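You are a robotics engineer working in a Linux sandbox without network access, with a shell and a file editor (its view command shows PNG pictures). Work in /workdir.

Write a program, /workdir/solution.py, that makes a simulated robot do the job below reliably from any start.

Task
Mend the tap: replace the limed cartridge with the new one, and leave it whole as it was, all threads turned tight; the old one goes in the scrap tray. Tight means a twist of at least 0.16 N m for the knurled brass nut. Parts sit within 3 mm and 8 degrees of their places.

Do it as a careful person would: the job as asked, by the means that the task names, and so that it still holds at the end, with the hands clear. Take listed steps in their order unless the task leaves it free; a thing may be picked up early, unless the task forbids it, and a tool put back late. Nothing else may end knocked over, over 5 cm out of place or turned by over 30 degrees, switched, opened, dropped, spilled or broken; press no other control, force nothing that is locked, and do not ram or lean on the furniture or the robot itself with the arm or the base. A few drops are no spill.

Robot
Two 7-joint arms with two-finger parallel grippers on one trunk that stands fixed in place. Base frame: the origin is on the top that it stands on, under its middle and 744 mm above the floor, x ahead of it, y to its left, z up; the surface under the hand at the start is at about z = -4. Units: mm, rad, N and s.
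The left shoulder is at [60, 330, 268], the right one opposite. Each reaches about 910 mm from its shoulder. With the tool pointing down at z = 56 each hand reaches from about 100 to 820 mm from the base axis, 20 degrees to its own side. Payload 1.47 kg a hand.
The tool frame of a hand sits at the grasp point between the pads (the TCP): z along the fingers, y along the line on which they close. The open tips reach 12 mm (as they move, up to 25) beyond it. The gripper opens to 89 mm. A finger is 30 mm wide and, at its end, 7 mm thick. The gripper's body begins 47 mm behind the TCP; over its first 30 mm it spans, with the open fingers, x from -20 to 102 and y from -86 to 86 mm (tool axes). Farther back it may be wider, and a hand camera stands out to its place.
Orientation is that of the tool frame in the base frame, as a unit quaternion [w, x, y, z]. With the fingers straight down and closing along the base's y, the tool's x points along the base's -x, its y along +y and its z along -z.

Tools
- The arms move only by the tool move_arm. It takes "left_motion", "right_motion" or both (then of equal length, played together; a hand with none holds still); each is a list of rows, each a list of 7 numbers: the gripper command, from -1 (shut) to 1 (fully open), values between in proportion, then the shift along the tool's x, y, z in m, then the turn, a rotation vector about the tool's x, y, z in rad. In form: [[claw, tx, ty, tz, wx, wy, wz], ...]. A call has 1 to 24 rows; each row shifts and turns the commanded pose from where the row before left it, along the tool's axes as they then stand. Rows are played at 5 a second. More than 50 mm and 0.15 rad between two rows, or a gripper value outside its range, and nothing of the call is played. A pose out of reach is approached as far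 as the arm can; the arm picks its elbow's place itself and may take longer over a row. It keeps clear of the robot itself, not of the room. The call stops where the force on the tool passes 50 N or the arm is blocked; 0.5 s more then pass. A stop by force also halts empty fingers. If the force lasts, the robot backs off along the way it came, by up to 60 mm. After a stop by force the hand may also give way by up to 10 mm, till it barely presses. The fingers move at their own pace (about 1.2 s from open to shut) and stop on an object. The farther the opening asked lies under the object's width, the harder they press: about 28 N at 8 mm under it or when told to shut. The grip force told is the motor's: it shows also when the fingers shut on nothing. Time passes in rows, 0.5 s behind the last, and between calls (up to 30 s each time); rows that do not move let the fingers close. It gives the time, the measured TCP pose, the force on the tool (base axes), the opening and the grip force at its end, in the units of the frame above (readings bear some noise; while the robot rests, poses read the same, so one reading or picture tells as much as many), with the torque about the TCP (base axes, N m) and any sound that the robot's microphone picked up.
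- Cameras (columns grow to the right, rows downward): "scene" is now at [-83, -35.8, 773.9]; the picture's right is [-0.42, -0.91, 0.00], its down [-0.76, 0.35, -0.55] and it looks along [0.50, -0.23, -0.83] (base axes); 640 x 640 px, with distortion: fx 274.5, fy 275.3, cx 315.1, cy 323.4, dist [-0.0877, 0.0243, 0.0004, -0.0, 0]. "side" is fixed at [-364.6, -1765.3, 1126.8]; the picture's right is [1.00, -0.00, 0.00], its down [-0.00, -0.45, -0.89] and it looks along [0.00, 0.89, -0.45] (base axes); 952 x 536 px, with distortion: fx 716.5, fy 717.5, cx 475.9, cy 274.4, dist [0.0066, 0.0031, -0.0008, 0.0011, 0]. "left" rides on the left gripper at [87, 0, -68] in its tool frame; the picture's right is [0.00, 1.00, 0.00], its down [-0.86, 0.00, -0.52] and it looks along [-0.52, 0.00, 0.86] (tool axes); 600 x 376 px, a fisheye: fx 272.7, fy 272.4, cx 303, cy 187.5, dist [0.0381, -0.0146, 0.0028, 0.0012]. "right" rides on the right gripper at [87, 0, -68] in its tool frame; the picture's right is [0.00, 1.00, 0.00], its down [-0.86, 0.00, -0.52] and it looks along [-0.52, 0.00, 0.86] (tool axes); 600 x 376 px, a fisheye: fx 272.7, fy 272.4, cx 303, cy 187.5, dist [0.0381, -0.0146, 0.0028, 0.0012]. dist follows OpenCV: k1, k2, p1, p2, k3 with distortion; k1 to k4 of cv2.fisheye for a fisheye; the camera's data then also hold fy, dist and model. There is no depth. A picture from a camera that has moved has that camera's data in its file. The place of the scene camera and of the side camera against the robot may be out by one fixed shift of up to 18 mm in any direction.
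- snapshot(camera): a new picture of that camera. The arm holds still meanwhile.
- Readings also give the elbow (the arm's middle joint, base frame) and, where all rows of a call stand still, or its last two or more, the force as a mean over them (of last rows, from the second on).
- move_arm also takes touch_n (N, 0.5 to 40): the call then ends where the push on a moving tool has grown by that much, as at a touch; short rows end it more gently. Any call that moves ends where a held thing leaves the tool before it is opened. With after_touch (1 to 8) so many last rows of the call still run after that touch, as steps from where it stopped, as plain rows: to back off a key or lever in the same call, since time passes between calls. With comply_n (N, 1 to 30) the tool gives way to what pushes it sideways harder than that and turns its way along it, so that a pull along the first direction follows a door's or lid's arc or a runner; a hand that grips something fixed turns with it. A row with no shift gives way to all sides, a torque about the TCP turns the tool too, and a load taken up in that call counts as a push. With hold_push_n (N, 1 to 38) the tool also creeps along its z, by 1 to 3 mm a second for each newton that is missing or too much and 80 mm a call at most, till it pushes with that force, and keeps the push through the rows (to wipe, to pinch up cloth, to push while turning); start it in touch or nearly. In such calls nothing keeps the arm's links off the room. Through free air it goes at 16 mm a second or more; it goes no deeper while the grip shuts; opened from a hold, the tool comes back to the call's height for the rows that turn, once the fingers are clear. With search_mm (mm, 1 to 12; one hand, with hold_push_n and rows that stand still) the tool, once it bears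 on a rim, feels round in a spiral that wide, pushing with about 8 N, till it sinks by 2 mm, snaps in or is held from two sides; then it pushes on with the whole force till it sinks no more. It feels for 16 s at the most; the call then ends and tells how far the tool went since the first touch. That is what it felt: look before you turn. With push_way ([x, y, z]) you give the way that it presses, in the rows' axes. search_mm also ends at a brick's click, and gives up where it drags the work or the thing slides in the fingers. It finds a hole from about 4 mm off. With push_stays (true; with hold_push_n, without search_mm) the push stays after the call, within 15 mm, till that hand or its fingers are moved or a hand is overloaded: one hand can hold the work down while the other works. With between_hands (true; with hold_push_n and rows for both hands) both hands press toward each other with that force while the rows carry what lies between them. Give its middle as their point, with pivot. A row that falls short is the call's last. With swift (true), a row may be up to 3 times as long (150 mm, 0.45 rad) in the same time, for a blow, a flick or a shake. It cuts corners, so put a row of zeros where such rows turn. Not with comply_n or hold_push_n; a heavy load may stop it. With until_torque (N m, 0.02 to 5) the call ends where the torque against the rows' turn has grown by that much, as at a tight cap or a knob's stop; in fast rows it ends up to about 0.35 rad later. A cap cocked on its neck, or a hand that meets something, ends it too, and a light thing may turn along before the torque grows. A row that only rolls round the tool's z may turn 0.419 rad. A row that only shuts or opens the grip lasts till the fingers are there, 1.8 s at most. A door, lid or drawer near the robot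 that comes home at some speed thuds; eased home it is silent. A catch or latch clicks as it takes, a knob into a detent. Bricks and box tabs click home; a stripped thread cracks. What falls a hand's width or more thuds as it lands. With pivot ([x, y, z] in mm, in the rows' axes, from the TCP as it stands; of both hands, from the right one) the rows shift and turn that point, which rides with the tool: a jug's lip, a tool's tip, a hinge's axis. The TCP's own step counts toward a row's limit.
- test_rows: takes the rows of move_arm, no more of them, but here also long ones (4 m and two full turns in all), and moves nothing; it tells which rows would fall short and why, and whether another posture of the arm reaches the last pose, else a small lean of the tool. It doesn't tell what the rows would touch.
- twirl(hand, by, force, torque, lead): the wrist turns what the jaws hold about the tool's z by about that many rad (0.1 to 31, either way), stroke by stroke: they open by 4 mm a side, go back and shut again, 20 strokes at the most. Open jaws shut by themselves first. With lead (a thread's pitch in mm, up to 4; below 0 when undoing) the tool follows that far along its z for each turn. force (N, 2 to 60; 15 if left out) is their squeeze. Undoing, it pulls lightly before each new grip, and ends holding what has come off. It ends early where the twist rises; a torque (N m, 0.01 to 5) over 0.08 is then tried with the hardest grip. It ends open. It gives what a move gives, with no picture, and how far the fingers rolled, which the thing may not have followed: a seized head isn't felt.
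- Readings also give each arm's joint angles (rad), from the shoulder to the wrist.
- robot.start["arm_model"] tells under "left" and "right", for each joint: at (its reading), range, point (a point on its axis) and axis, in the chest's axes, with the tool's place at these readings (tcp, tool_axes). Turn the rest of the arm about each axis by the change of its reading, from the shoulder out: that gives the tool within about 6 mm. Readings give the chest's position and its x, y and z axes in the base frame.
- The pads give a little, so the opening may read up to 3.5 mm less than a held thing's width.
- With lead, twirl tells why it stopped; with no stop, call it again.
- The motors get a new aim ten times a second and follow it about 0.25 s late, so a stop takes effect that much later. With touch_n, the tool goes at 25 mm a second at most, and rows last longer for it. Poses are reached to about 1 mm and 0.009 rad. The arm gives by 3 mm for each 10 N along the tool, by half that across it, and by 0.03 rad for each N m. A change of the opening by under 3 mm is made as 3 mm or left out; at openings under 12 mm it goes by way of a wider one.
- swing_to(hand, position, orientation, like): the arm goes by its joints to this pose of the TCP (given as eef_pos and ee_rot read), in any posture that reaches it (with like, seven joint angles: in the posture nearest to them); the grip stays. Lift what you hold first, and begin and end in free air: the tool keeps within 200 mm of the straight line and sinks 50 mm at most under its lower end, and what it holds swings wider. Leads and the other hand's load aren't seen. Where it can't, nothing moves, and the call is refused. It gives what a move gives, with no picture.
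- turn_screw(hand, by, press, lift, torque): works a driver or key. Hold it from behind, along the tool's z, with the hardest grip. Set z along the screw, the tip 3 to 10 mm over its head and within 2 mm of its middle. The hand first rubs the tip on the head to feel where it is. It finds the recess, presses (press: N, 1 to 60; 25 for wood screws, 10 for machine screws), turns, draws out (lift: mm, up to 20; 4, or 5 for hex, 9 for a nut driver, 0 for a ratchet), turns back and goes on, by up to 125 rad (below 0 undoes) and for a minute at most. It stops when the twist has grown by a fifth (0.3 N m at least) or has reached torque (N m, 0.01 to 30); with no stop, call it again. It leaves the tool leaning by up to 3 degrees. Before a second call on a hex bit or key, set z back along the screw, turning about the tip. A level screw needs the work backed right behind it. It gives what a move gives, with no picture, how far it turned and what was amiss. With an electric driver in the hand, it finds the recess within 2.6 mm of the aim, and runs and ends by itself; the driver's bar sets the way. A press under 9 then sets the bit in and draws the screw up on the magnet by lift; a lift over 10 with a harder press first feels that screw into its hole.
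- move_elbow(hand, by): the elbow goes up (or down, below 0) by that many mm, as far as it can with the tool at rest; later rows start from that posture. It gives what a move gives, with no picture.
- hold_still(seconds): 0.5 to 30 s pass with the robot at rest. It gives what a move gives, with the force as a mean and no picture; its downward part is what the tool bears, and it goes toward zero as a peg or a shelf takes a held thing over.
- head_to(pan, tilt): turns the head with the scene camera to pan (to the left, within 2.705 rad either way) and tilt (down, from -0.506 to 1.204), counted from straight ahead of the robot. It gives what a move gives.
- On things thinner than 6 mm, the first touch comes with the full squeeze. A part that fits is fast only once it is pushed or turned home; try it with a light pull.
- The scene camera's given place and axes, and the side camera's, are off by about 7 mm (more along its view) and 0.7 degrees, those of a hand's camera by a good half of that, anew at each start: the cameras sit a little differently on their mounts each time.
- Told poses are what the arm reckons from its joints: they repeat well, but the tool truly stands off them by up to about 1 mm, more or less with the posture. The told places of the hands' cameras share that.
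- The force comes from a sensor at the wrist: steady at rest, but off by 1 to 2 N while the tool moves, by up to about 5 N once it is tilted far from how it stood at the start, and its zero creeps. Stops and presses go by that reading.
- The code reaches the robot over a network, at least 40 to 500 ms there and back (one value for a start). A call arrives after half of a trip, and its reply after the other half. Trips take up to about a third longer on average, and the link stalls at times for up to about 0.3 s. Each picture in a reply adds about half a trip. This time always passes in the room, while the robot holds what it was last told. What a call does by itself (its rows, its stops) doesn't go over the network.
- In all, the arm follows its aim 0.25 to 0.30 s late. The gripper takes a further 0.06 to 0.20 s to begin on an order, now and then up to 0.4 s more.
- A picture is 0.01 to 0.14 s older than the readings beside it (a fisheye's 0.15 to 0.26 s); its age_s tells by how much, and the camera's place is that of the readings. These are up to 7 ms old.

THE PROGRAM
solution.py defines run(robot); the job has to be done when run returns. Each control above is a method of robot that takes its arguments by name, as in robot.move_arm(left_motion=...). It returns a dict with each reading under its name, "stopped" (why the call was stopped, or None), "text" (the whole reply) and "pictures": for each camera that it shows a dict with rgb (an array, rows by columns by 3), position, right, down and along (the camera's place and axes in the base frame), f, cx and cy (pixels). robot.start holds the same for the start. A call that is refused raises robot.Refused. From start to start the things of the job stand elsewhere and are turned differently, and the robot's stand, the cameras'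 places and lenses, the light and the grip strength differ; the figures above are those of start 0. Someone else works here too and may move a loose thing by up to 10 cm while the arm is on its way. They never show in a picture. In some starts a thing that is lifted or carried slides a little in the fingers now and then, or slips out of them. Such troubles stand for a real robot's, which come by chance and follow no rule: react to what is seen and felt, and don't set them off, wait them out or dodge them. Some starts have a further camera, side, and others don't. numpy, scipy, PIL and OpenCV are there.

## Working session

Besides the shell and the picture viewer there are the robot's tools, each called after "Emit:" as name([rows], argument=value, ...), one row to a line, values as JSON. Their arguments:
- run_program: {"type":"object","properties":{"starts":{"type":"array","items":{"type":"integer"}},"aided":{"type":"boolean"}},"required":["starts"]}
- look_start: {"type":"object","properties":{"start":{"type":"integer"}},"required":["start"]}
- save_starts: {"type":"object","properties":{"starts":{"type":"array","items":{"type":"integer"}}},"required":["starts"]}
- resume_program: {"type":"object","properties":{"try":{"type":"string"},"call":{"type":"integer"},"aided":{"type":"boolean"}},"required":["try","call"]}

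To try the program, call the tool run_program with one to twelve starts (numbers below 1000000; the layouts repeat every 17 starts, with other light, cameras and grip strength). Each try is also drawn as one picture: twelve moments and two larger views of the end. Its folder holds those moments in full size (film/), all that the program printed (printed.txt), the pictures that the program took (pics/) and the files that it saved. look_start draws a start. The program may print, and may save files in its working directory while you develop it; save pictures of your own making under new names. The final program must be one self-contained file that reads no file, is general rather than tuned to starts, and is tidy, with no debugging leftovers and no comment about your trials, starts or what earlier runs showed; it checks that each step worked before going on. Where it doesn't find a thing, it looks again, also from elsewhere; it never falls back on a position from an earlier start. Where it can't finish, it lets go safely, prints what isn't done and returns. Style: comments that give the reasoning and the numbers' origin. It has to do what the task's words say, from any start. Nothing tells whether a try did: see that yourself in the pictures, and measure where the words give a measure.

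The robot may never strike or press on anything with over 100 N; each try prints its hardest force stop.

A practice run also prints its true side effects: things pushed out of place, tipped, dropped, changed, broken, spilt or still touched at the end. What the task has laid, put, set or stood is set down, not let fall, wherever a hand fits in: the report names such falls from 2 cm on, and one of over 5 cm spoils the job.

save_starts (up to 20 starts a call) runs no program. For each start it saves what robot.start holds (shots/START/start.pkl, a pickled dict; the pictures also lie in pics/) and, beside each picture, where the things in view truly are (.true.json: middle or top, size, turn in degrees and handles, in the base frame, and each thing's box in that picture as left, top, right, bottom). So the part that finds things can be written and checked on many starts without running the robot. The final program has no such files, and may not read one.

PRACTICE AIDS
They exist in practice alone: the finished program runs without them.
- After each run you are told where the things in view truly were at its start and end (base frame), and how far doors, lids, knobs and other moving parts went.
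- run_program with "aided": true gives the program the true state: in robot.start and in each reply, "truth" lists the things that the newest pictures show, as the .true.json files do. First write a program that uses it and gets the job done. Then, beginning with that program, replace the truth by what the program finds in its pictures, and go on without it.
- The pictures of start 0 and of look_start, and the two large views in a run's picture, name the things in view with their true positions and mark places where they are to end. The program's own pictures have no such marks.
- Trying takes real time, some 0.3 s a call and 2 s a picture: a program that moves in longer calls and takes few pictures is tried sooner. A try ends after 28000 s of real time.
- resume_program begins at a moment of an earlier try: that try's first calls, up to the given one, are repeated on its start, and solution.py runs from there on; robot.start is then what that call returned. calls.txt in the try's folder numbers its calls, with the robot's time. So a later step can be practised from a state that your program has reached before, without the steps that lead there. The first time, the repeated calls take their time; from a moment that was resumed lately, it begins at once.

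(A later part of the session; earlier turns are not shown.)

```bash
cd /workdir && cat dev/p1a.py dev/p1b.py
```

```text
# ---------------------------------------------------------------- cameras and the board

MAT = np.array([297.0, 127.0])   # half length and half width of the board's green mat
TAP_OFF = 10.0                   # the tap's nest is this far from the mat's middle, spoutward


class View:
    """A picture with its camera, and the solids in front that hide part of it."""

    def __init__(self, picture, mount=np.zeros(6), in_front=()):
        self.picture, self.in_front = picture, in_front
        self.rgb = cv2.GaussianBlur(np.float32(picture["rgb"]), (0, 0), 0.7)
        # The greenest fiftieth of a picture is mat; if that is less green than usual, a red cast is taken out.
        red, green, _ = np.moveaxis(cv2.blur(self.rgb, (7, 7)) + 8, -1, 0)
        self.rgb[..., 0] *= np.clip(0.74 / np.percentile(red / green, 2), 0.82, 1)
        self.tints = {}
        self.remount(mount)
        self.hide([])

    def remount(self, mount):
        """Correct the told pose by a turn and a shift, both in the camera's own axes."""
        told = np.array([self.picture[name] for name in ("right", "down", "along")], float).T
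        self.axes = told @ turn(mount[:3])
        self.pos = np.array(self.picture["position"], float) + told @ mount[3:]

    def project(self, points):
        lens, k = self.picture, self.picture["dist"]
        local = (points - self.pos) @ self.axes
        radius = norm(local[..., :2], axis=-1) + 1e-9
        angle = np.arctan2(radius, local[..., 2])
        if lens["model"] == "fisheye":
            bent = angle * np.polyval([*k[3::-1], 1], angle ** 2)
        else:
            bent = np.tan(np.minimum(angle, 1.2))
            bent = bent * np.polyval([k[4], k[1], k[0], 1], bent ** 2)
        return local[..., :2] * (bent / radius)[..., None] * [lens["f"], lens["fy"]] + [lens["cx"], lens["cy"]]

    def hide(self, solids):
        """Mark what can't be seen: outside the round field, behind the hand and behind these."""
        rows, columns = self.rgb.shape[:2]
        field = cv2.circle(np.zeros((rows, columns), np.float32), (columns // 2, rows // 2), columns // 2, 1, -1)
        for points in (*self.in_front, *solids):
            cv2.fillConvexPoly(field, cv2.convexHull(np.int32(self.project(points))), 0)
        self.field = cv2.erode(field, np.ones((9, 9)), borderValue=0)

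    def shows(self, pixels):
        return self.sample(pixels, self.field) > 0.5

    def tint(self, name):
        if name not in self.tints:
            self.tints[name] = tint_map(self.rgb, name)
        return self.tints[name]

    def sample(self, pixels, image=None):
        """Values of the picture, or of an image made from it, at pixels; 0 outside."""
        image = self.rgb if image is None else image
        spots = np.float32(pixels).reshape(-1, 2)
        rows = np.resize(spots, (len(spots) // 1024 + 1, 1024, 2))   # remap wants a short grid
        values = cv2.remap(image, rows, None, cv2.INTER_LINEAR)
        return values.reshape(-1, *image.shape[2:])[:len(spots)].reshape(pixels.shape[:-1] + image.shape[2:])


def is_mat(rgb):
    """The mat is a dark green in any light: more green than red, and not blue."""
    red, green, blue = np.moveaxis(rgb, -1, 0)
    return (green > 1.1 * red + 2) & (green > 0.82 * blue) & (green < 175) & (red < 130)


def find_mat(views):
    """Middle and heading of the mat to about a cm, by laying its outline over a map of green."""
    cell = 6.0
    ticks = np.arange(-110, 111) * cell
    size = tuple(int(2 * half / cell) for half in MAT)
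    wider = tuple(cells + 10 for cells in size)
    best = (-1.0, None, None)
    for facing in np.arange(0, np.pi, 0.035):
        grid = [400, 0, 7] + ticks[:, None, None] * level(facing) + ticks[:, None] * level(facing + np.pi / 2)
        green = np.float32(np.any([is_mat(view.sample(view.project(grid))) for view in views], axis=0))
        inside, with_rim = (cv2.boxFilter(green, -1, box, normalize=False, borderType=cv2.BORDER_CONSTANT)
                            for box in (size, wider))
        merit = (inside - 2 * (with_rim - inside)) / np.prod(size)
        if merit.max() > best[0]:
            best = (merit.max(), grid[np.unravel_index(merit.argmax(), merit.shape)], facing)
    return best


def mat_rim(middle, facing):
    """Points along the mat's rim, and the way out from each."""
    back, left = level(facing), level(facing + np.pi / 2)
    rim = [(middle + out * depth + along * run, out)
           for sign in (-1, 1)
           for out, depth, along, half in ((sign * back, MAT[1], left, MAT[0]), (sign * left, MAT[0], back, MAT[1]))
           for run in np.arange(8 - half, half - 4, 8)]
    return map(np.array, zip(*rim))


def peak_offset(values, index):
    """Where between its samples each row of values peaks, by a parabola through three."""
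    rows, index = np.arange(len(values)), np.clip(index, 1, values.shape[1] - 2)
    before, peak, after = (values[rows, index + step] for step in (-1, 0, 1))
    return index + np.clip((after - before) / (2 * (2 * peak - before - after) + 1e-6), -1, 1)


def rim_edges(view, points, outward, reach):
    """Look across the mat's expected rim for the step from green to brighter wood."""
    pixels = view.project(points)
    along = view.project(points + np.cross(outward, UP)) - pixels
    normal = along[:, ::-1] * [1, -1] / norm(along, axis=1, keepdims=True)
    normal *= np.sign(np.sum(normal * (view.project(points + outward) - pixels), axis=1, keepdims=True))
    steps = np.arange(-reach - 4, reach + 5)
    line = view.sample(pixels[:, None] + steps[:, None] * normal[:, None])
    green, red = is_mat(line), line[..., 0]
    rise = red[:, 5:-3] - red[:, 3:-5]
    edge = (green[:, :-8] & green[:, 1:-7] & ~green[:, 6:-2] & ~green[:, 8:]
            & (rise > 10) & (rise >= np.roll(rise, -1, axis=1)) & (red[:, 5:-3] > 1.5 * red[:, :-8]))
    # Blur lets the bright side of an edge eat about 0.4 px into the dark one.
    offset = peak_offset(rise, edge.argmax(axis=1)) - reach + 0.4
    return edge.any(axis=1), pixels + offset[:, None] * normal, normal


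def calibrate(views, middle, facing):
    """Fit the mat's pose, but for its height, and the hand camera's mount to the rim in several views.

    Returns the mat's middle and heading, the mount, and how many rim points fit to half a pixel.
    """
    guess = np.array([*np.zeros(6), *middle[:2], facing])
    # How far each may be off: the mount by the data sheet, the mat by the first look at it.
    spread = np.array([0.01] * 3 + [5.0] * 3 + [30, 30, 0.1])

    def rim(state):
        for view in views:
            view.remount(state[:6])
        return mat_rim(np.array([*state[6:8], middle[2]]), state[8])

    def misses(state, edges, reach):
        points, _ = rim(state)
        gaps = np.concatenate([np.sum((view.project(points) - pixels) * normal, axis=1)[seen]
                               for view, (seen, pixels, normal) in zip(views, edges)])
        # The arc tangent keeps edges that aren't the rim from pulling.
        return np.r_[np.arctan(4 * gaps / reach), (state - guess) / spread]

    state = guess
    for reach in (30, 16, 8, 4, 3):
        points, outward = rim(state)
        edges = [rim_edges(view, points, outward, reach) for view in views]
        state = least_squares(misses, state, x_scale=spread, args=(edges, reach)).x
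    return np.array([*state[6:8], middle[2]]), state[8], state[:6], np.sum(abs(misses(state, edges, 4)) < 0.46)


# ---------------------------------------------------------------- finding things

def ramp(value, none, full):
    return np.clip((value - none) / (full - none), 0, 1)


def tint_map(rgb, tint):
    """How well, from 0 to 1, each pixel fits a colour. Ratios of channels outlast light and shade."""
    red, green, blue = np.moveaxis(np.log((rgb + 8) / 84), -1, 0)   # the mat's green is about 0
    warm, cold = red - green, blue - green                          # the mat's are -0.3 and -0.05
    return np.float32(np.prod({
        "red": [ramp(warm, 0.45, 0.75)],
        "blue": [ramp(cold, 0.12, 0.3), ramp(cold - warm, 0.4, 0.7)],
        "brass": [ramp(cold, -0.25, -0.6), ramp(warm, -0.2, -0.05), ramp(warm, 0.8, 0.55)],
        "black": [ramp(warm - 0.3 * green, -0.2, -0.03), ramp(green, 0.35, -0.1), ramp(warm, 0.5, 0.3)],
        "chrome": [ramp(np.maximum(warm, 0.3 * green - 0.3), -0.2, -0.1), ramp(warm, 0.25, 0.12),
                   ramp(abs(cold), 0.4, 0.25), ramp(green, -0.8, -0.4)],
        "lime": [ramp(warm, -0.15, -0.02), ramp(warm, 0.8, 0.5), ramp(green, -0.7, -0.3)],
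    }[tint], axis=0))


def circle(radius):
    return level(np.arange(24) * np.pi / 12) * radius


def oblong(start, end, half_width):
    return np.array([[start, -half_width, 0], [end, -half_width, 0],
                     [end, half_width, 0], [start, half_width, 0]], float)


class Shape:
    """The edges of a thing made of upright prisms (outline, low, high), with holes (radius, height).

    An edge is kept as points, each with its direction and the two faces that meet there.
    """

    def __init__(self, prisms, holes=(), tinted_to=np.inf):
        edges, self.solids = [], []

        def add(start, end, face, other_face, out):
            count = max(round(norm(end - start) / 6), 1)
            edges.extend((start + (end - start) * (step + 0.5) / count, end - start, face, other_face, out)
                         for step in range(count))

        for outline, low, high in prisms:
            ends = np.roll(outline, -1, axis=0)
            walls = unit(np.cross(ends - outline, UP))
            self.solids.append((np.vstack([walls, UP, -UP]), np.r_[np.sum(walls * outline, axis=1), high, -low]))
            for start, end, wall, last_wall in zip(outline, ends, walls, np.roll(walls, 1, axis=0)):
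                add(start + UP * low, end + UP * low, wall, -UP, wall - UP)
                add(start + UP * high, end + UP * high, wall, UP, wall + UP)
                add(start + UP * low, start + UP * high, wall, last_wall, wall + last_wall)
        for radius, height in holes:
            face, rim = (UP if height else -UP), circle(radius)
            for start, end in zip(rim, np.roll(rim, -1, axis=0)):
                add(start + UP * height, end + UP * height, face, 0 * face, -start)
        self.points, self.along, self.face, self.other_face, self.out = map(np.array, zip(*edges))
        self.sharp = np.sum(self.face * self.other_face, axis=1) < 0.5
        self.tinted = self.points[:, 2] <= tinted_to
        self.middle = UP * self.points[:, 2].max() / 2

    def edges_seen(self, view, feet, axes):
        """The edge points that show at each pose: its number, pixel, way out, and if on the outline."""
        eye = np.einsum("nij,ni->nj", axes, view.pos - feet)
        one, other = (eye @ face.T > np.sum(face * self.points, axis=1) for face in (self.face, self.other_face))
        pose, edge = np.nonzero((one != other) | (one & self.sharp))
        out = unit(np.cross(self.along[edge], eye[pose] - self.points[edge]))
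        out *= np.sign(np.sum(out * self.out[edge], axis=1, keepdims=True))
        # Where one prism stands before or behind another, a ray just beside the edge hits the thing.
        for normals, limits in self.solids if len(self.solids) > 1 else ():
            beside = self.points[edge] + 1.5 * out
            pace = (eye[pose] - beside) @ normals.T + 1e-9
            crossing = (limits - beside @ normals.T) / pace
            free = np.where(pace < 0, crossing, -9).max(axis=1) > np.where(pace > 0, crossing, 9).min(axis=1)
            pose, edge, out = pose[free], edge[free], out[free]
        pixels, beside = (view.project(feet[pose] + np.einsum("nij,nj->ni", axes[pose], points))
                          for points in (self.points[edge], self.points[edge] + out))
        return pose, pixels, unit(beside - pixels), (one != other)[pose, edge] & self.tinted[edge]


@dataclass(eq=False)
class Thing:
    """The tray or a part of the tap, as measured. Its own heights count from its foot."""
    name: str
    shape: Shape
    tint: str
    rests: list          # the ways in which it can lie, but for its heading; the proper one first
    radius: float
    height: float
    width: float = 0     # across the place where it is gripped
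    tips: float = 0      # height of the fingertips in that grip
    seat: float = 0      # height of its foot on the whole tap
    meets: float = 0     # height of its foot where it first has to fit closely
    straddle: float = 0  # opening at which the fingertips bear on its top and miss the stem
    push: float = 0      # force that it may take to go home
    at: np.ndarray = None                                  # where its foot was last known to be
    axes: np.ndarray = field(default_factory=lambda: np.eye(3))   # z up its axis, x along an arm

    @property
    def hold(self):
        """Height of the TCP over the foot in the grip."""
        return self.tips + tip_reach(self.width)

    @property
    def gape(self):
        return self.width + GAPE

    @property
    def way(self):
        return heading(self.axes[:, 0])

    @property
    def middle(self):
        return self.at + self.axes @ self.shape.middle

    @property
    def points(self):
        return self.at + self.shape.points @ self.axes.T

    def steady(self, opening):
        """The tilt from which it surely drops onto its foot; none if it is held by foot and top."""
        return 0 if abs(opening - self.height) < 3 else min(2.2 * self.radius / self.height, 0.75)


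def likeness(views, thing, feet, axes, blur=1.0):
    """How well a thing at each pose explains the pictures: about 0.1 where it isn't, 0.6 where it is.

    Half is for contrast across its edges, half for its colour being inside its outline and not outside.
    """
    sums = np.zeros((2, 3, len(feet)))
    for view in views:
        pose, pixels, out, outline = thing.shape.edges_seen(view, feet, axes)
        step = norm(view.sample(pixels - out * blur) - view.sample(pixels + out * blur), axis=1)
        inside, outside = (view.sample(pixels + out * side * (blur + 1.5), view.tint(thing.tint))
                           for side in (-1, 1))
        seen = view.shows(pixels)
        sums += [[np.bincount(pose, weights, len(feet)) for weights in (value * edges * seen, edges * seen, edges)]
                 for value, edges in ((step / (step + 25), np.ones(len(pose))), (inside - outside, outline))]
    # Hidden edges don't count against a pose so long as half of them show.
    return np.mean(sums[:, 0] / np.maximum(sums[:, 1], 0.5 * sums[:, 2]), axis=0)


def fit(views, thing, rest, middle, reach, swing, floor=None, play=0.0, tilt=0.0):
    """The likeliest pose near a guess, as (likeness, foot, axes), by ever closer random tries.

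    Its middle may be off by reach and its heading by swing. It lies on a floor, turned like
    rest; or its height may be off by play, and it may lean by tilt.
    """
    shape, dice = thing.shape, np.random.default_rng(0)
    rise = -((shape.points - shape.middle) @ rest[2]).min()
    spread = np.array([reach, reach, play, tilt, tilt, swing])
    brood = max(10 * (np.count_nonzero(spread) - 2), 5)
    tries = [*middle, 0, 0, 0] + dice.uniform(-1, 1, (40 * brood, 6)) * spread
    for scatter in (5, 4, 3, 2.2, 1.5, 1, 0.6, 0.4, 0.2, 0):
        tries[:, 2] = (floor(tries[:, :3], thing) + rise if floor else
                       np.clip(tries[:, 2], middle[2] - play, middle[2] + play))
        axes = turn(flat(tries[:, 3:])) @ turn(tries[:, 3:] * UP) @ rest
        feet = tries[:, :3] - axes @ shape.middle
        merit = likeness(views, thing, feet, axes, 1 + 0.4 * scatter)
        best = tries[np.argsort(-merit)[:10]]
        steps = dice.normal(size=(10 * brood, 6)) * np.minimum(
            spread, np.array([1, 1, 1, 0.04, 0.04, 0.08 * scatter]) * scatter)
        # Half of the tries keep their heading, so that a good one isn't lost while the place is sought.
        steps[::2, 5] *= 0.1
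        tries = np.vstack([best, np.repeat(best, brood, axis=0) + steps])
    return merit.max(), feet[merit.argmax()], axes[merit.argmax()]


def patches(views, thing, around, count=6):
    """The places within 280 mm of a point where the pictures agree best on the thing's colour."""
    cell = 4.0
    ticks = np.arange(-70, 71) * cell
    grid = around + UP * 0.7 * min(thing.height, 2 * thing.radius) + ticks[:, None, None] * [1, 0, 0] + ticks[:, None] * [0, 1, 0]
    seen = [view.shows(view.project(grid)) for view in views]
    colour = [view.sample(view.project(grid), view.tint(thing.tint)) for view in views]
    colour = np.sum(np.multiply(colour, seen), axis=0) / np.maximum(np.sum(seen, axis=0), len(views) / 2)
    size = int(2 * thing.radius / cell) | 1
    merit = cv2.blur(colour, (size, size)) - cv2.blur(colour, (2 * size + 1, 2 * size + 1))
    for _ in range(count):
        place = grid[np.unravel_index(merit.argmax(), merit.shape)]
        merit[norm(grid - place, axis=2) < thing.radius + 15] = 0
        yield place
        if merit.max() < 0.05:
            break
```

```bash
cd /workdir && cat dev/p2.py
```

```text
# ---------------------------------------------------------------- the bench

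STEM_TOP = 138.4     # the highest point of the tap without its lever
TIPPED = 0.23        # a loose lever tips by this much, onto the end of its arm
LEAFLET = 150.0      # its foot is at least this far behind the tap
WAYS = np.vstack([circle(1), UP])
LEANS = np.vstack([circle(angle)[::6] for angle in np.arange(0, 1.25, 0.05)])   # of the tool, as rotation vectors


def best_first(entries):
    return sorted(entries, key=lambda entry: -entry[0])


def bounds(points):
    """A convex block around points and under them, as how far they reach along each of WAYS."""
    return (points @ WAYS.T).max(axis=0)


def righting(up, load, hand, goal=0.0):
    """The lean of the tool that brings its load's tilt nearest to a goal, and the angle then lacking.

    All is in the tool's axes. The hand has to stay over the load's lowest point: barely at the tips,
    and by more farther back, where its shape is known less well.
    """
    vectors = np.vstack([LEANS, np.cross(UP, up)])
    verticals = -turn(vectors)[:, 2]
    lacking = abs(np.arccos(np.clip(verticals @ up, -1, 1)) - goal)
    heights = verticals @ load.T
    spare = (verticals @ hand.T - 0.12 * (hand[:, 2].max() - hand[:, 2])).min(axis=1) - heights.min(axis=1)
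    on_end = np.ptp(heights, axis=1) > np.ptp(load @ up) + 20   # so a lever would fall from high up
    best = np.argmin(lacking + 0.1 * norm(vectors, axis=1) - np.minimum(spare, 0) + 2 * on_end)
    return turn(vectors[best]), lacking[best]


class Bench:
    """Where things are, and where that leaves room for the hand."""

    def __init__(self):
        self.tap = None       # the tap's axis at the board's top
        self.facing = None    # heading from the spout's mouth to the tap and on to the leaflet
        self.bare = []        # views from before any part came off the tap
        self.used = []        # places chosen before for setting a part down
        upright, on_side, inverted = (turn([angle, 0, 0]) for angle in (0, np.pi / 2, np.pi))
        any_way = [upright, on_side, inverted]
        cartridge = Shape([(circle(15), 0, 34), (circle(9), 34, 54), (circle(5), 54, 78)], tinted_to=54)
        self.lever = Thing("lever", Shape([(circle(15.5), 0, 24.5), (oblong(10, 74, 7.7), 14.5, 23.5)]), "black",
                           [lean(0, TIPPED), upright, lean(0, 0.11) @ on_side, lean(0, 0.11) @ on_side.T, inverted],
                           16, 25, width=32, tips=2.5, seat=119.5, meets=STEM_TOP, push=44)
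        self.cover = Thing("cover", Shape([(circle(25.5), 0, 43)], [(10, 44), (24, 0)]), "chrome", any_way,
                           28, 44, width=56, tips=10, seat=70, meets=109, straddle=28, push=36)
        self.nut = Thing("nut", Shape([(circle(22.5), 0, 35.5)], [(9.5, 35.5), (18.5, 0)]), "brass", any_way,
                         23.5, 36, width=47, tips=5, seat=73, meets=105, straddle=28)
        self.ring = Thing("ring", Shape([(circle(14.5), 0, 11)], [(9, 11), (9, 0)]), "red", any_way[:2],
                          14.5, 11, width=29, tips=1.2, seat=94, meets=114, straddle=22, push=5)
        self.limed = Thing("limed cartridge", cartridge, "lime", any_way[:2],
                           15, 78.4, width=30, tips=15, seat=60, meets=84)
        self.new = Thing("new cartridge", cartridge, "blue", any_way[:2],
                         15, 78.4, width=18, tips=35.5, seat=60, meets=84, push=25)
        self.tray = Thing("scrap tray", Shape([(oblong(-54, 54, 54), 0, 25)]), "red", [upright], 55, 25)
        self.things = [self.lever, self.cover, self.nut, self.ring, self.limed, self.new, self.tray]

    @property
    def axes(self):
        return turn(UP * self.facing)

    def place(self, local):
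        """The point that lies so far behind the tap, to its left and over the board."""
        return self.tap + np.asarray(local) @ self.axes.T

    def local(self, points):
        return (points - self.tap) @ self.axes

    def on_tap(self, point):
        return norm(flat(point - self.tap)) < 30 and point[2] > self.tap[2] + 50

    def on_mat(self, points):
        return np.all(abs(self.local(points)[:, :2] - [TAP_OFF, 0]) < MAT[::-1] + 3)

    def in_tray(self, points):
        return abs((points - self.tray.at) @ self.tray.axes)[..., :2].max(axis=-1) < 56

    def floor(self, points, thing):
        """Height of what a thing would lie on at these points: table, board, tap plate or tray."""
        back, left, _ = self.local(points).T
        # A thing on the table has its middle well outside the board, so 8 mm are allowed for error.
        height = np.where((abs(left) < 308) & (abs(back - TAP_OFF) < 138), 0, -12)
        height = self.tap[2] + np.where(np.maximum(abs(back), abs(left)) < 52, 8, height)
        if thing is self.tray or self.tray.at is None:
            return height
        return np.where(self.in_tray(points), self.tray.at[2] + 4, height)

    def blocks(self, skip):
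        """All that stands about, but for one thing."""
        solids = [circle(80) + [60, y, 330] for y in (-330, 330)] + [circle(70) + UP * 900]   # the robot
        solids += map(self.place, (circle(29) + UP * 84,                 # the tap's body
                                   oblong(-102, 0, 12) + UP * 62,        # its spout
                                   circle(15) + [-25, 260, 14],          # a small block on the board
                                   oblong(-50, 50, 50) + UP * 8))        # the tap's plate
        solids += [self.place(oblong(-15, 15, 15) + stop) for stop in oblong(-45, 45, 45) + UP * 8]
        solids += [thing.points for thing in self.things if thing is not skip and thing.at is not None]
        return np.array([bounds(points) for points in solids])

    def depth(self, points):
        """How far behind the tap the leaflet's foot has to be, as it leans back, to leave room for points."""
        back, _, up = self.local(points).T
        return np.minimum(back - 0.45 * up, 405 - up).max()   # over its top, 255 mm high, anything fits

    def room(self, points, blocks, leaflet=LEAFLET):
        """Least distance of points from blocks and from the leaflet."""
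        return min(((points @ WAYS.T)[:, None] - blocks).max(axis=2).min(), 0.9 * (leaflet - self.depth(points)))

    def grip_room(self, part, foot, yaws):
        """The room that the hand has, at each of these yaws, for gripping a part that stands at a place."""
        points, blocks = hand_points(part.gape), self.blocks(part)
        return np.array([self.room(foot + UP * part.hold + points @ down(yaw).T, blocks) for yaw in yaws])

    def lies_free(self, thing, points, gap):
        """Whether a thing at these points is on the mat, and so near nothing that it might lean on it."""
        return self.on_mat(points) and self.room(points, self.blocks(thing)) > gap

    def free_places(self, hand, other):
        """Places on the mat where a hand could set its load down, each with its merit, the best first."""
        blocks, places = self.blocks(hand.load), []
        for local in product(range(-80, 101, 20), range(-240, 241, 20), [0]):
            place = self.place(local)
            free = self.room(place[None], blocks) - hand.load.radius
            if 280 < hand.span(place) < 660 and free > 20:
                # A part that may topple or roll needs mat around it; and the other arm needs room.
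                edge = MAT[1] - abs(local[0] - TAP_OFF)
                cramp = max(0, 270 - other.span(place), 270 - norm(flat(other.pos - place)))
                again = sum(norm(place - old) < 30 for old in self.used)
                places.append((0.5 * min(free, 55) + 0.15 * min(edge, 70) - 0.03 * norm(local)
                               - 0.5 * cramp - 10 * again, place))
        return best_first(places)

    def parking_poses(self, hand, other):
        """Poses of the tool, the best first, that set its load on the mat: upright or, failing that, on its side."""
        part, load, held = hand.load, hand.load_points(), hand.grasp[1]
        blocks, fingers = self.blocks(part), closing_points(hand.opening)
        upright, lacking = righting(held @ part.rests[0][2], load, fingers)
        on_side, _ = righting(held @ part.rests[0][2], load, fingers, np.pi / 2)
        places = self.free_places(hand, other)
        for leaning, first in product([upright, on_side] if lacking < part.steady(hand.opening) else [on_side], range(0, len(places), 25)):
            poses = []
            for merit, place in places[first:first + 25]:
                yaws = hand.yaws(place)
                merit += 15 * np.mean(self.grip_room(part, place, yaws) > 15)
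                for yaw in yaws:
                    axes = down(yaw) @ leaning
                    pos = hand.pos_to_set(place, axes)
                    points = pos + load @ axes.T
                    room = min(self.room(pos + fingers @ axes.T, blocks), self.room(points, blocks) - 10)
                    if room > 0 and self.on_mat(points) and hand.suits(pos, axes):
                        poses.append((merit + min(room, 30) - 3 * abs(wrap(yaw - yaw_of(hand.axes))), pos, axes))
            yield from (pose[1:] for pose in best_first(poses))

    def rescue_grips(self, hand, part):
        """Ways to grip a part that lies anyhow: the point, the part's width there, and the yaws that suit."""
        top, either_way = part.axes[:, 2], np.array([0, np.pi])
        # High on the part, so that the fingers' corners are off the mat when it stands again.
        point = part.at + top * min(0.62 * part.height, 25)
        if part is not self.lever:
            if abs(top[2]) > 0.99:
                return [(point, 2 * part.radius, hand.yaws(point)[::2])]
            along = heading(top) + either_way
            # What has rolled up against something can still be taken by its ends.
            by_ends = [(part.middle, part.height, along + np.pi / 2)] if abs(top[2]) < 0.2 else []
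            return [(point, 2 * part.radius, along)] + by_ends
        along, arm = part.way + either_way, [part.at + part.axes @ [reach, 0, 19] for reach in (62, 40)]
        if abs(top[2]) < 0.5:
            # Held by the flats of its arm, it lets the hand lean farthest.
            return [(end + UP * 2, 9, along) for end in arm] + [(part.middle, part.height, along)]
        grips = [(point, part.width, np.r_[along, along - 0.4, along + 0.4])] + [(end, 15, along) for end in arm]
        # On its back it has to be turned about its arm.
        return grips + ([(part.at, part.width, along + np.pi / 2)] if top[2] < 0 else [])

    def grip_flaws(self, part, point, width, pos, axes):
        """What speaks against gripping a point of a part from a pose, on the scale of mm of missing room."""
        shallow = max((point - pos) @ axes[:, 2] - tip_reach(width) + 10, 0)
        skew = np.arcsin(abs(axes[:, 1] @ part.axes[:, 2]) * 0.9999)
        flaws = 0.6 * shallow + (width + 30) * min(skew, np.pi / 2 - skew)
        if part is self.limed:   # it may lie in the tray
            return flaws
        _, lacking = righting(part.axes @ part.rests[0][2] @ axes, (part.points - pos) @ axes, closing_points(width))
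        return flaws + 8 * lacking + 8 * (lacking > part.steady(width) - 0.06)

    def rescue_poses(self, hand, part):
        """Poses of the tool for those grips, each with its width, the best first.

        Leaning one way now and the other way when it sets the part down, the hand gives it a quarter turn.
        """
        blocks, points, poses = self.blocks(part), part.points, []
        leaflet = max(LEAFLET, self.depth(points))
        if points[:, 2].min() < self.tap[2] - 4:   # it reaches down to the table
            blocks = np.vstack([blocks, bounds(self.place(oblong(TAP_OFF - 130, TAP_OFF + 130, 300)))])
        for point, width, yaws in self.rescue_grips(hand, part):
            fingers = closing_points(width)
            for yaw, pitch, roll, aside, rise in product(
                    yaws, (-0.4, -0.2, 0, 0.4, 0.8), (0, -0.3, 0.3), (0, -7, 7), (0, 4)):
                axes = down(yaw, pitch) @ turn([roll, 0, 0])
                pos = point + axes @ [aside, 0, 10 - tip_reach(width)]
                # The tips stay over what the part lies on, and over a lever's arm that runs under them.
                along, across, _ = abs((points - point) @ down(yaw)).T
                under = max([points[:, 2].min(), *points[(along < 20) & (across > width / 2 + 3), 2]])
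                pos += axes[:, 2] / axes[2, 2] * (max(under + 1.5 - pos[2] - (fingers @ axes[2]).min(), 0) + rise)
                room = self.room(pos + fingers @ axes.T, blocks, leaflet)
                # Hand and blocks are modelled a few mm too large, and a touch stops the hand.
                if room > -8 and hand.suits(pos, axes):
                    strain = 3 * abs(pitch) + 15 * abs(roll) + 0.3 * (abs(aside) + abs(hand.twist(pos, axes)))
                    flaws = self.grip_flaws(part, point, width, pos, axes)
                    poses.append((min(room, 6) + 3 * min(room, 0) - strain - flaws, pos, axes, width))
        return [pose[1:] for pose in best_first(poses)]

    def tap_solids(self):
        return [self.place(np.vstack([outline + UP * low, outline + UP * high])) for outline, low, high
                in ((circle(28), 8, 114), (circle(6), 114, STEM_TOP), (oblong(-100, 0, 11), 30, 60))]

    def spot(self, views, thing, rest, place, reach=16.0, swing=np.pi):
        """The likeliest pose (likeness, foot, axes) of a loose thing that lies so near a place."""
        for view in views:
            view.hide(self.tap_solids())
        round_from_above = thing not in (self.lever, self.tray) and abs(rest[2, 2]) > 0.9
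        return fit(views, thing, rest, place, reach, 0 if round_from_above else swing, self.floor)

    def spot_on_tap(self, views, part, reach=3.0):
        """The likeliest pose of a part that is straight on the tap, anywhere on its way down it."""
        for view in views:
            view.hide([])
        middle = self.tap + UP * (part.seat + part.meets) / 2 + part.shape.middle
        return fit(views, part, np.eye(3), middle, reach, np.pi if part is self.lever else 0,
                   play=(part.meets - part.seat) / 2 + 7)

    def sighting(self, views, thing, around):
        """The likeliest pose of a thing anywhere in the views, however it may lie."""
        def weigh(merit, foot, axes):
            # What looked the same before the part came off is something else, and so are the
            # leaflet's drawings.
            old = 0 if thing in (self.new, self.tray) else likeness(self.bare, thing, foot[None], axes[None])[0]
            return merit - max(old - 0.2, 0) - (self.local(foot)[0] > LEAFLET + 60), foot, axes

        for view in views + self.bare:
            view.hide(self.tap_solids())
        guesses = product(thing.rests, patches(views, thing, flat(around) + UP * self.tap[2]))
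        lying = best_first(weigh(*self.spot(views, thing, rest, place)) for rest, place in guesses)[0]
        if thing is self.tray:
            return lying
        _, foot, axes = lying
        askew = []
        if not self.lies_free(thing, foot + thing.shape.points @ axes.T, 8):
            askew.append(weigh(*fit(views, thing, axes, foot + axes @ thing.shape.middle, 5, 0.2, play=14, tilt=0.6)))
        straight = self.spot_on_tap(views, thing)
        # It may also be cocked on the stem, or wedged in the neck.
        perch = self.tap + UP * (thing.meets + 10)
        askew += [fit(views, thing, rest, perch + abs(rest @ thing.shape.middle) * UP, reach, np.pi, play=30, tilt=0.6)
                  for rest, reach in ((np.eye(3), 10), (thing.rests[-1], 25))]
        # With more freedom any pose fits a little better, so one that is askew has to be clearly better.
        return best_first([lying, straight] + [(merit - 0.07, *pose) for merit, *pose in askew])[0]

    def is_bare(self, view, points):
        """Whether the mat is still bare under those of the points that hang low over it."""
        view.hide(self.tap_solids() + [thing.points for thing in self.things if thing.at is not None])
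        local = self.local(points)
        local = local[(local[:, 2] < 80) & (abs(local[:, 0] - TAP_OFF) < MAT[1] - 6) & (abs(local[:, 1]) < 240)
                      & (abs(local[:, :2]).max(axis=1) > 70)]
        pixels = view.project(self.place(flat(local)))
        return np.sum(view.shows(pixels) & ~is_mat(view.sample(pixels))) < 4
```

```bash
cd /workdir && sed -n 1,330p dev/p3.py
```

```text
# ---------------------------------------------------------------- the job

SEEN = 0.42          # likeness from which a thing counts as found; its surroundings reach about 0.35
CONFIRMED = 0.34     # enough where it is expected or nothing else is; bare mat reaches about 0.15
LEAD = 2.0           # of the nut's thread
STROKE = 4.4         # of the wrist's last joint, which ends at 3.05 rad either way
TIGHT = 0.26         # N m: well over the 0.16 asked for, and under the 0.3 that undoing takes


class Job:
    def __init__(self, robot):
        self.rig, self.bench = Rig(robot), Bench()
        self.hand, self.other = Hand(self.rig, "left"), Hand(self.rig, "right")
        self.mount = np.zeros(6)   # how the working hand's camera is off its told pose
        self.lever_way = None      # where the lever pointed at the start
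        self.rescues = []          # poses in which a fallen part was reached for

    # ------------------------------------------------------------ moving about

    def rest(self, hand):
        """Ahead of its own shoulder the hand is clear of the work and of the room beside it."""
        pos = np.array([310.0, 430.0 * hand.sign, 380.0])
        hand.go(pos, down(hand.easy_yaw(pos) + np.clip(hand.twist(), -2.2, 2.2)), within=40)

    def over_tap(self, height):
        return self.bench.tap + UP * height

    def tap_axes(self, twist):
        return down(self.hand.easy_yaw(self.bench.tap) + twist)

    def lever_axes(self):
        """Tool axes over the tap with the jaws beside the lever's arm."""
        twist = wrap(self.bench.lever.way - self.hand.easy_yaw(self.bench.tap))
        return self.tap_axes(min(twist, wrap(twist + np.pi), key=abs))

    def way_over(self, pos, axes):
        """Poses that lead straight up and then across to over a place, with all above the tap."""
        hand, bench = self.hand, self.bench
        # Turned while it leans far, the tool would wind up the wrist; so it goes across upright.
        first, last = (down(yaw_of(end)) if end[2, 2] > -0.88 else end for end in (hand.axes, axes))
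        points = np.vstack([hand_points(hand.opening)] + ([hand.load_points()] if hand.load else []))
        hanging = -min((points @ frame[2]).min() for frame in (hand.axes, first, last, axes))
        tap_top = hand.load.meets if hand.load in (bench.limed, bench.new) else STEM_TOP
        perched = [part.points[:, 2].max() for part in bench.things if part.at is not None]
        height = max([bench.tap[2] + tap_top] + perched) + 14 + hanging
        here, there = (flat(end) + UP * max(height, end[2]) for end in (hand.pos, pos))
        way = [(hand.pos, hand.axes), (here, hand.axes), (here, first), (there, last), (there, axes)]
        return [pose for before, pose in zip(way, way[1:-1]) if apart(before, pose) > 3 < apart(pose, way[-1])] + way[-1:]

    def go_over(self, pos, axes, within=5.0):
        *way, end = self.way_over(pos, axes)
        for pose in way:
            self.hand.go(*pose, step=15 if self.hand.load else 30, within=max(within, 5))
        self.hand.go(*end, step=25 if self.hand.load else 45, within=within)

    def reachable(self, poses, complaint, missed=()):
        """The first of the poses that the arm can get to and away from, and that is near none that failed."""
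        for pose in poses:
            pos, axes = pose[:2]
            back = pos - axes[:, 2] * 70
            if all(apart(pose, old) > 11 for old in missed):
                if self.hand.can_reach(self.way_over(pos, axes) + [(pos, axes), (back, axes), (back + UP * 110, axes)]):
                    return pose
                missed = [*missed, pose]
        raise Trouble(complaint)

    # ------------------------------------------------------------ looking

    def look(self):
        hand = self.hand
        in_front = finger_points(hand.opening) + ([hand.load_points()] if hand.load else [])
        return View(self.rig.picture(hand.side), self.mount, [hand.pos + points @ hand.axes.T for points in in_front])

    def look_from(self, point, twist):
        """A view with the hand as near a point as its reach allows."""
        hand = self.hand
        span = hand.span(point)
        point = point + level(hand.easy_yaw(point)) * (span - np.clip(span, 250, 640))
        if not hand.load:
            hand.grip(OPEN)
        self.go_over(point, down(hand.easy_yaw(point) + twist), within=40)
        return self.look()

    def look_around(self, point):
        """Views of a point from four sides, with the hand over the board, clear of the leaflet and the trunk."""
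        point = self.bench.place(np.clip(self.bench.local(point), [-70, -200, 195], [110, 200, 195]))
        side = np.copysign(1, self.hand.twist())
        return [self.look_from(point, side * twist) for twist in (2.0, 0.7, -0.6, -1.9)]

    def locate_tap(self):
        """Calibrate the camera on the mat's rim; the lever then shows the tap's axis and its front."""
        bench, lever = self.bench, self.bench.lever
        bench.tap, facing, self.mount, fitted = calibrate(bench.bare, bench.tap, bench.facing)
        merit, lever.at, lever.axes = bench.spot_on_tap(bench.bare, lever, reach=TAP_OFF + 5)
        print('CAL', bench.tap, facing, self.mount, fitted, merit, lever.at) #D
        bench.tap[:2] = lever.at[:2]
        bench.facing = facing if np.cos(lever.way - facing) < 0 else facing + np.pi
        return fitted > 250 and merit > CONFIRMED   # about 600 points of the rim are in view

    def measure_tap(self):
        """Choose the hand, and let it see and feel where the tap is. False if it isn't there."""
        bench = self.bench
        ends = bench.place([[0, -170, 0], [0, 170, 0]])
        self.hand, self.other = sorted((self.hand, self.other), key=lambda hand: hand.span(ends).max())
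        hand = self.hand
        self.rest(self.other)
        # Only views from different places and heights tell a turn of the camera on its mount
        # from a shift, and from a turn of the board.
        side = np.copysign(1, hand.twist())
        bench.bare = [self.look_from(bench.place([0, left, height]), side * twist) for left, height, twist
                      in ((0, 330, 2.0), (0, 205, 0.7), (140, 280, 0.2), (-140, 280, -0.6), (0, 205, -1.9))]
        if not self.locate_tap():
            return False
        # They can't tell its height on the mount from the board's: that takes a touch on the lever.
        hand.grip(0)
        top = bench.lever.height + tip_reach(0)
        hand.go(bench.lever.at + UP * (top + 30), self.lever_axes())
        felt = hand.touch_down(55)
        bench.tap[2] = hand.pos[2] - top - bench.lever.seat
        hand.shift(UP * (14 if felt else 55))
        return felt and self.locate_tap()

    def survey(self):
        """Find the mat by the head's camera, at need with the arms aside and the head turned; then all else."""
        bench, views = self.bench, []
        for pan in (None, 0.0, 0.7, -0.7):
            if pan is not None:
                self.rest(self.hand)
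                self.rest(self.other)
                self.rig.do("head_to", pan=pan, tilt=0.95)
            views.append(View(self.rig.picture("scene")))
            green_share, bench.tap, bench.facing = find_mat(views)
            if green_share > 0.55 and self.measure_tap():
                break
        else:
            raise Trouble("the tap is not to be seen on its board")
        self.lever_way = bench.lever.way
        for part in (bench.lever, bench.cover, bench.nut, bench.ring, bench.limed):
            part.at = self.over_tap(part.seat)
        for thing in (bench.tray, bench.new):
            if not self.recognise(thing, bench.bare, bench.tap):
                self.find(thing, bench.tap)

    def recognise(self, thing, views, around):
        merit, foot, axes = self.bench.sighting(views, thing, around)
        self.hand.seen('SIGHT', thing, merit, foot, axes) #D
        found = merit > (CONFIRMED if self.bench.lies_free(thing, foot[None], 30) else SEEN)
        if found:
            thing.at, thing.axes = foot, axes
        return found

    def find(self, thing, around):
        """Seek a thing around a point, then from both ends of the board; from afar, look again closely."""
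        for point in (around, *self.bench.place([[0, 170, 0], [0, -170, 0]])):
            if self.recognise(thing, self.look_around(point), point) and (
                    norm(flat(thing.at - point)) < 90 or self.recognise(thing, self.look_around(thing.at), thing.at)):
                return
        raise Trouble(f"the {thing.name} is nowhere to be seen")

    def still_there(self, thing, view):
        """Whether a loose thing lies about as it did; if so, its place is brought up to date."""
        merit, foot, axes = self.bench.spot([view], thing, thing.axes, thing.middle, reach=8, swing=0.3)
        self.hand.seen('still', thing, merit, foot, axes) #D
        if merit > CONFIRMED:
            thing.at, thing.axes = foot, axes
        return merit > CONFIRMED

    def way_is_free(self, view, points):
        """Whether the mat is bare under points; if not, something was moved, and all is looked at anew."""
        bench = self.bench
        if bench.is_bare(view, points):
            return True
        print('RETRY not bare') #D
        here = self.hand.pos
        views = self.look_around(here)
        for thing in bench.things:
            # Things are moved by 100 mm at most.
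            if thing.at is not None and not bench.on_tap(thing.at) and norm(flat(thing.at - here)) < 200:
                self.recognise(thing, views, here)
        return False

    # ------------------------------------------------------------ taking off the tap

    def seize(self, part, axes, height=None):
        """Grip a part on the tap. Giving way then centres the hand along the jaws' line."""
        hand = self.hand
        pos = self.over_tap(self.bench.local(part.at)[2] + part.hold if height is None else height)
        if abs(hand.opening - part.gape) > 4:
            hand.grip(part.gape)
        if norm(hand.pos - pos) > 25:
            self.go_over(self.over_tap(182), axes)
        elif norm(hand.axes - axes) > 0.1:
            hand.go(hand.pos, axes)
        hand.creep(pos, axes)
        hand.tare()
        hand.take(part, part.width)
        hand.relax()
        jaws = flat(hand.axes[:, 1])
        self.bench.tap += jaws * ((hand.pos - self.bench.tap) @ jaws)

    def pop_off(self, part):
        """The lever and the cover snap on and let go at a pull just under the tap's weight."""
        hand = self.hand
        if part is self.bench.lever:
            self.seize(part, self.lever_axes())
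        else:
            # Two grips at right angles tell the tap's axis by feel, better than the camera does.
            side = np.copysign(1, hand.twist())
            self.seize(part, self.tap_axes(side * 1.2))
            hand.release()
            self.seize(part, self.tap_axes(side * (1.2 - np.pi / 2)))
        hand.shift(UP * 9)
        hand.say('POP', part, 'body') #D

    def unscrew(self, nut):
        hand = self.hand
        rise = LEAD * STROKE / (2 * np.pi)
        for stroke in range(9):
            self.seize(nut, self.tap_axes(-STROKE / 2), nut.seat + nut.hold + min(stroke * rise, 6))
            hand.roll(STROKE, rise)
            # A trial lift takes 5 N on the thread and only the nut's weight off it.
            hand.shift(UP * 3)
            hand.say('stroke', nut) #D
            if hand.force[2] > -2.5:
                hand.shift(UP * 3)
                if hand.force[2] > -2.5:
                    return
            hand.relax()
            hand.release()
            hand.roll(-STROKE)
        raise Trouble("the nut does not come off its thread")

    def twist_out(self, cartridge):
        """Its seal holds more than the tap weighs, but slides at a light pull while it is turned."""
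        hand = self.hand
        # First half way, which bares more of its body for the grip that carries it.
        for goal in (cartridge.seat + 10, cartridge.meets + 3):
            if hand.load:
                hand.release()
            foot = self.bench.local(cartridge.at)[2]
            tips = max(foot + cartridge.tips, cartridge.meets + 2)   # over the tap's neck
            self.seize(cartridge, self.tap_axes(-1.8), tips + tip_reach(cartridge.width))
            end, way = hand.pos[2] + goal - foot, 1
            for _ in range(30):
                if hand.pos[2] > end:
                    break
                way = -np.sign(hand.twist()) if abs(hand.twist()) > 1.7 else way
                hand.roll(0.5 * way, np.clip(0.4 * (hand.force[2] + 11), -2, 3), step=0.17)
                hand.say('twist', cartridge, 'body') #D
            else:
                raise Trouble(f"the {cartridge.name} does not come out")
            hand.relax()

    def lift_clear(self):
        """Lift the load off the tap. Were the tap hanging on, its weight would show within a few mm."""
        hand, part = self.hand, self.hand.load
        if hand.force[2] > -6:
            hand.shift(UP * 5)
        if hand.force[2] < -6:
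            hand.relax()
            hand.release()
            raise Trouble(f"the {part.name} does not come off the tap")
        self.go_over(hand.pos, hand.axes)
        hand.say('off', part, 'body') #D

    def take_off(self, part):
        bench = self.bench
        if part in (bench.lever, bench.cover):
            self.pop_off(part)
        elif part is bench.nut:
            self.unscrew(part)
        elif part is bench.ring:
            self.seize(part, self.tap_axes(np.clip(self.hand.twist(), -1.5, 1.5)))
        else:
            self.twist_out(part)
        self.lift_clear()

    # ------------------------------------------------------------ setting down and picking up

    def set_down(self, pos, axes):
        """From over the place, and gently from the height of the tallest loose thing on."""
        hand, part = self.hand, self.hand.load
        hand.go(pos + UP * 85, axes, step=25)
        hand.creep(pos + UP * 12, axes)
        if not hand.touch_down(90, step=2):
            raise Trouble(f"the {part.name} found nothing to stand on")
        hand.say('down', part) #D
        hand.release()
        hand.go(hand.pos - axes[:, 2] * (part.height - part.tips + 25), step=20, within=15)

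    def park(self, part):
        hand, bench = self.hand, self.bench
        for _ in range(3):
            pos, axes = self.reachable(bench.parking_poses(hand, self.other),
                                       f"there is no room on the mat for the {part.name}")
            bench.used.append(flat(pos) + UP * bench.tap[2])
            self.go_over(pos, axes)
            points = np.vstack([hand.load_points(), *finger_points(part.gape)])
            if self.way_is_free(self.look(), pos + points @ axes.T):
                break
        self.set_down(pos, axes)

    def tray_pose(self):
        """The tool's pose for setting its load in the tray; at the ends of the arm's reach it leans."""
        hand, tray = self.hand, self.bench.tray.at
        span, out = hand.span(tray), hand.easy_yaw(tray) + np.pi
        nearer = np.clip(np.clip(span, 300, 650) - span, -9, 9)
        # The wrist is about 330 mm over the load's foot, and has to stay 270 to 680 mm from the shoulder.
        axes = down(out + np.pi, np.arcsin((span + nearer - np.clip(span + nearer, 270, 680)) / 330))
        return hand.pos_to_set(tray + level(out) * nearer + UP * 4, axes), axes

    def scrap(self, part):
        bench = self.bench
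        self.go_over(*self.tray_pose())
        if not self.still_there(bench.tray, self.look()):
            self.find(bench.tray, bench.tray.at)
        self.go_over(*self.tray_pose())
        self.set_down(*self.tray_pose())
        part.axes = part.rests[0]
        if not self.seen_scrapped():
            raise Trouble(f"the {part.name} is not in the tray")

    def put_away(self, part):
        (self.scrap if part is self.bench.limed else self.park)(part)

    def seen_scrapped(self):
        """Look whether the limed cartridge is in the tray; either of them may have been moved."""
        bench = self.bench
        view = self.look_from(bench.tray.at + UP * 200, 0)
        for thing in (bench.tray, bench.limed):
```

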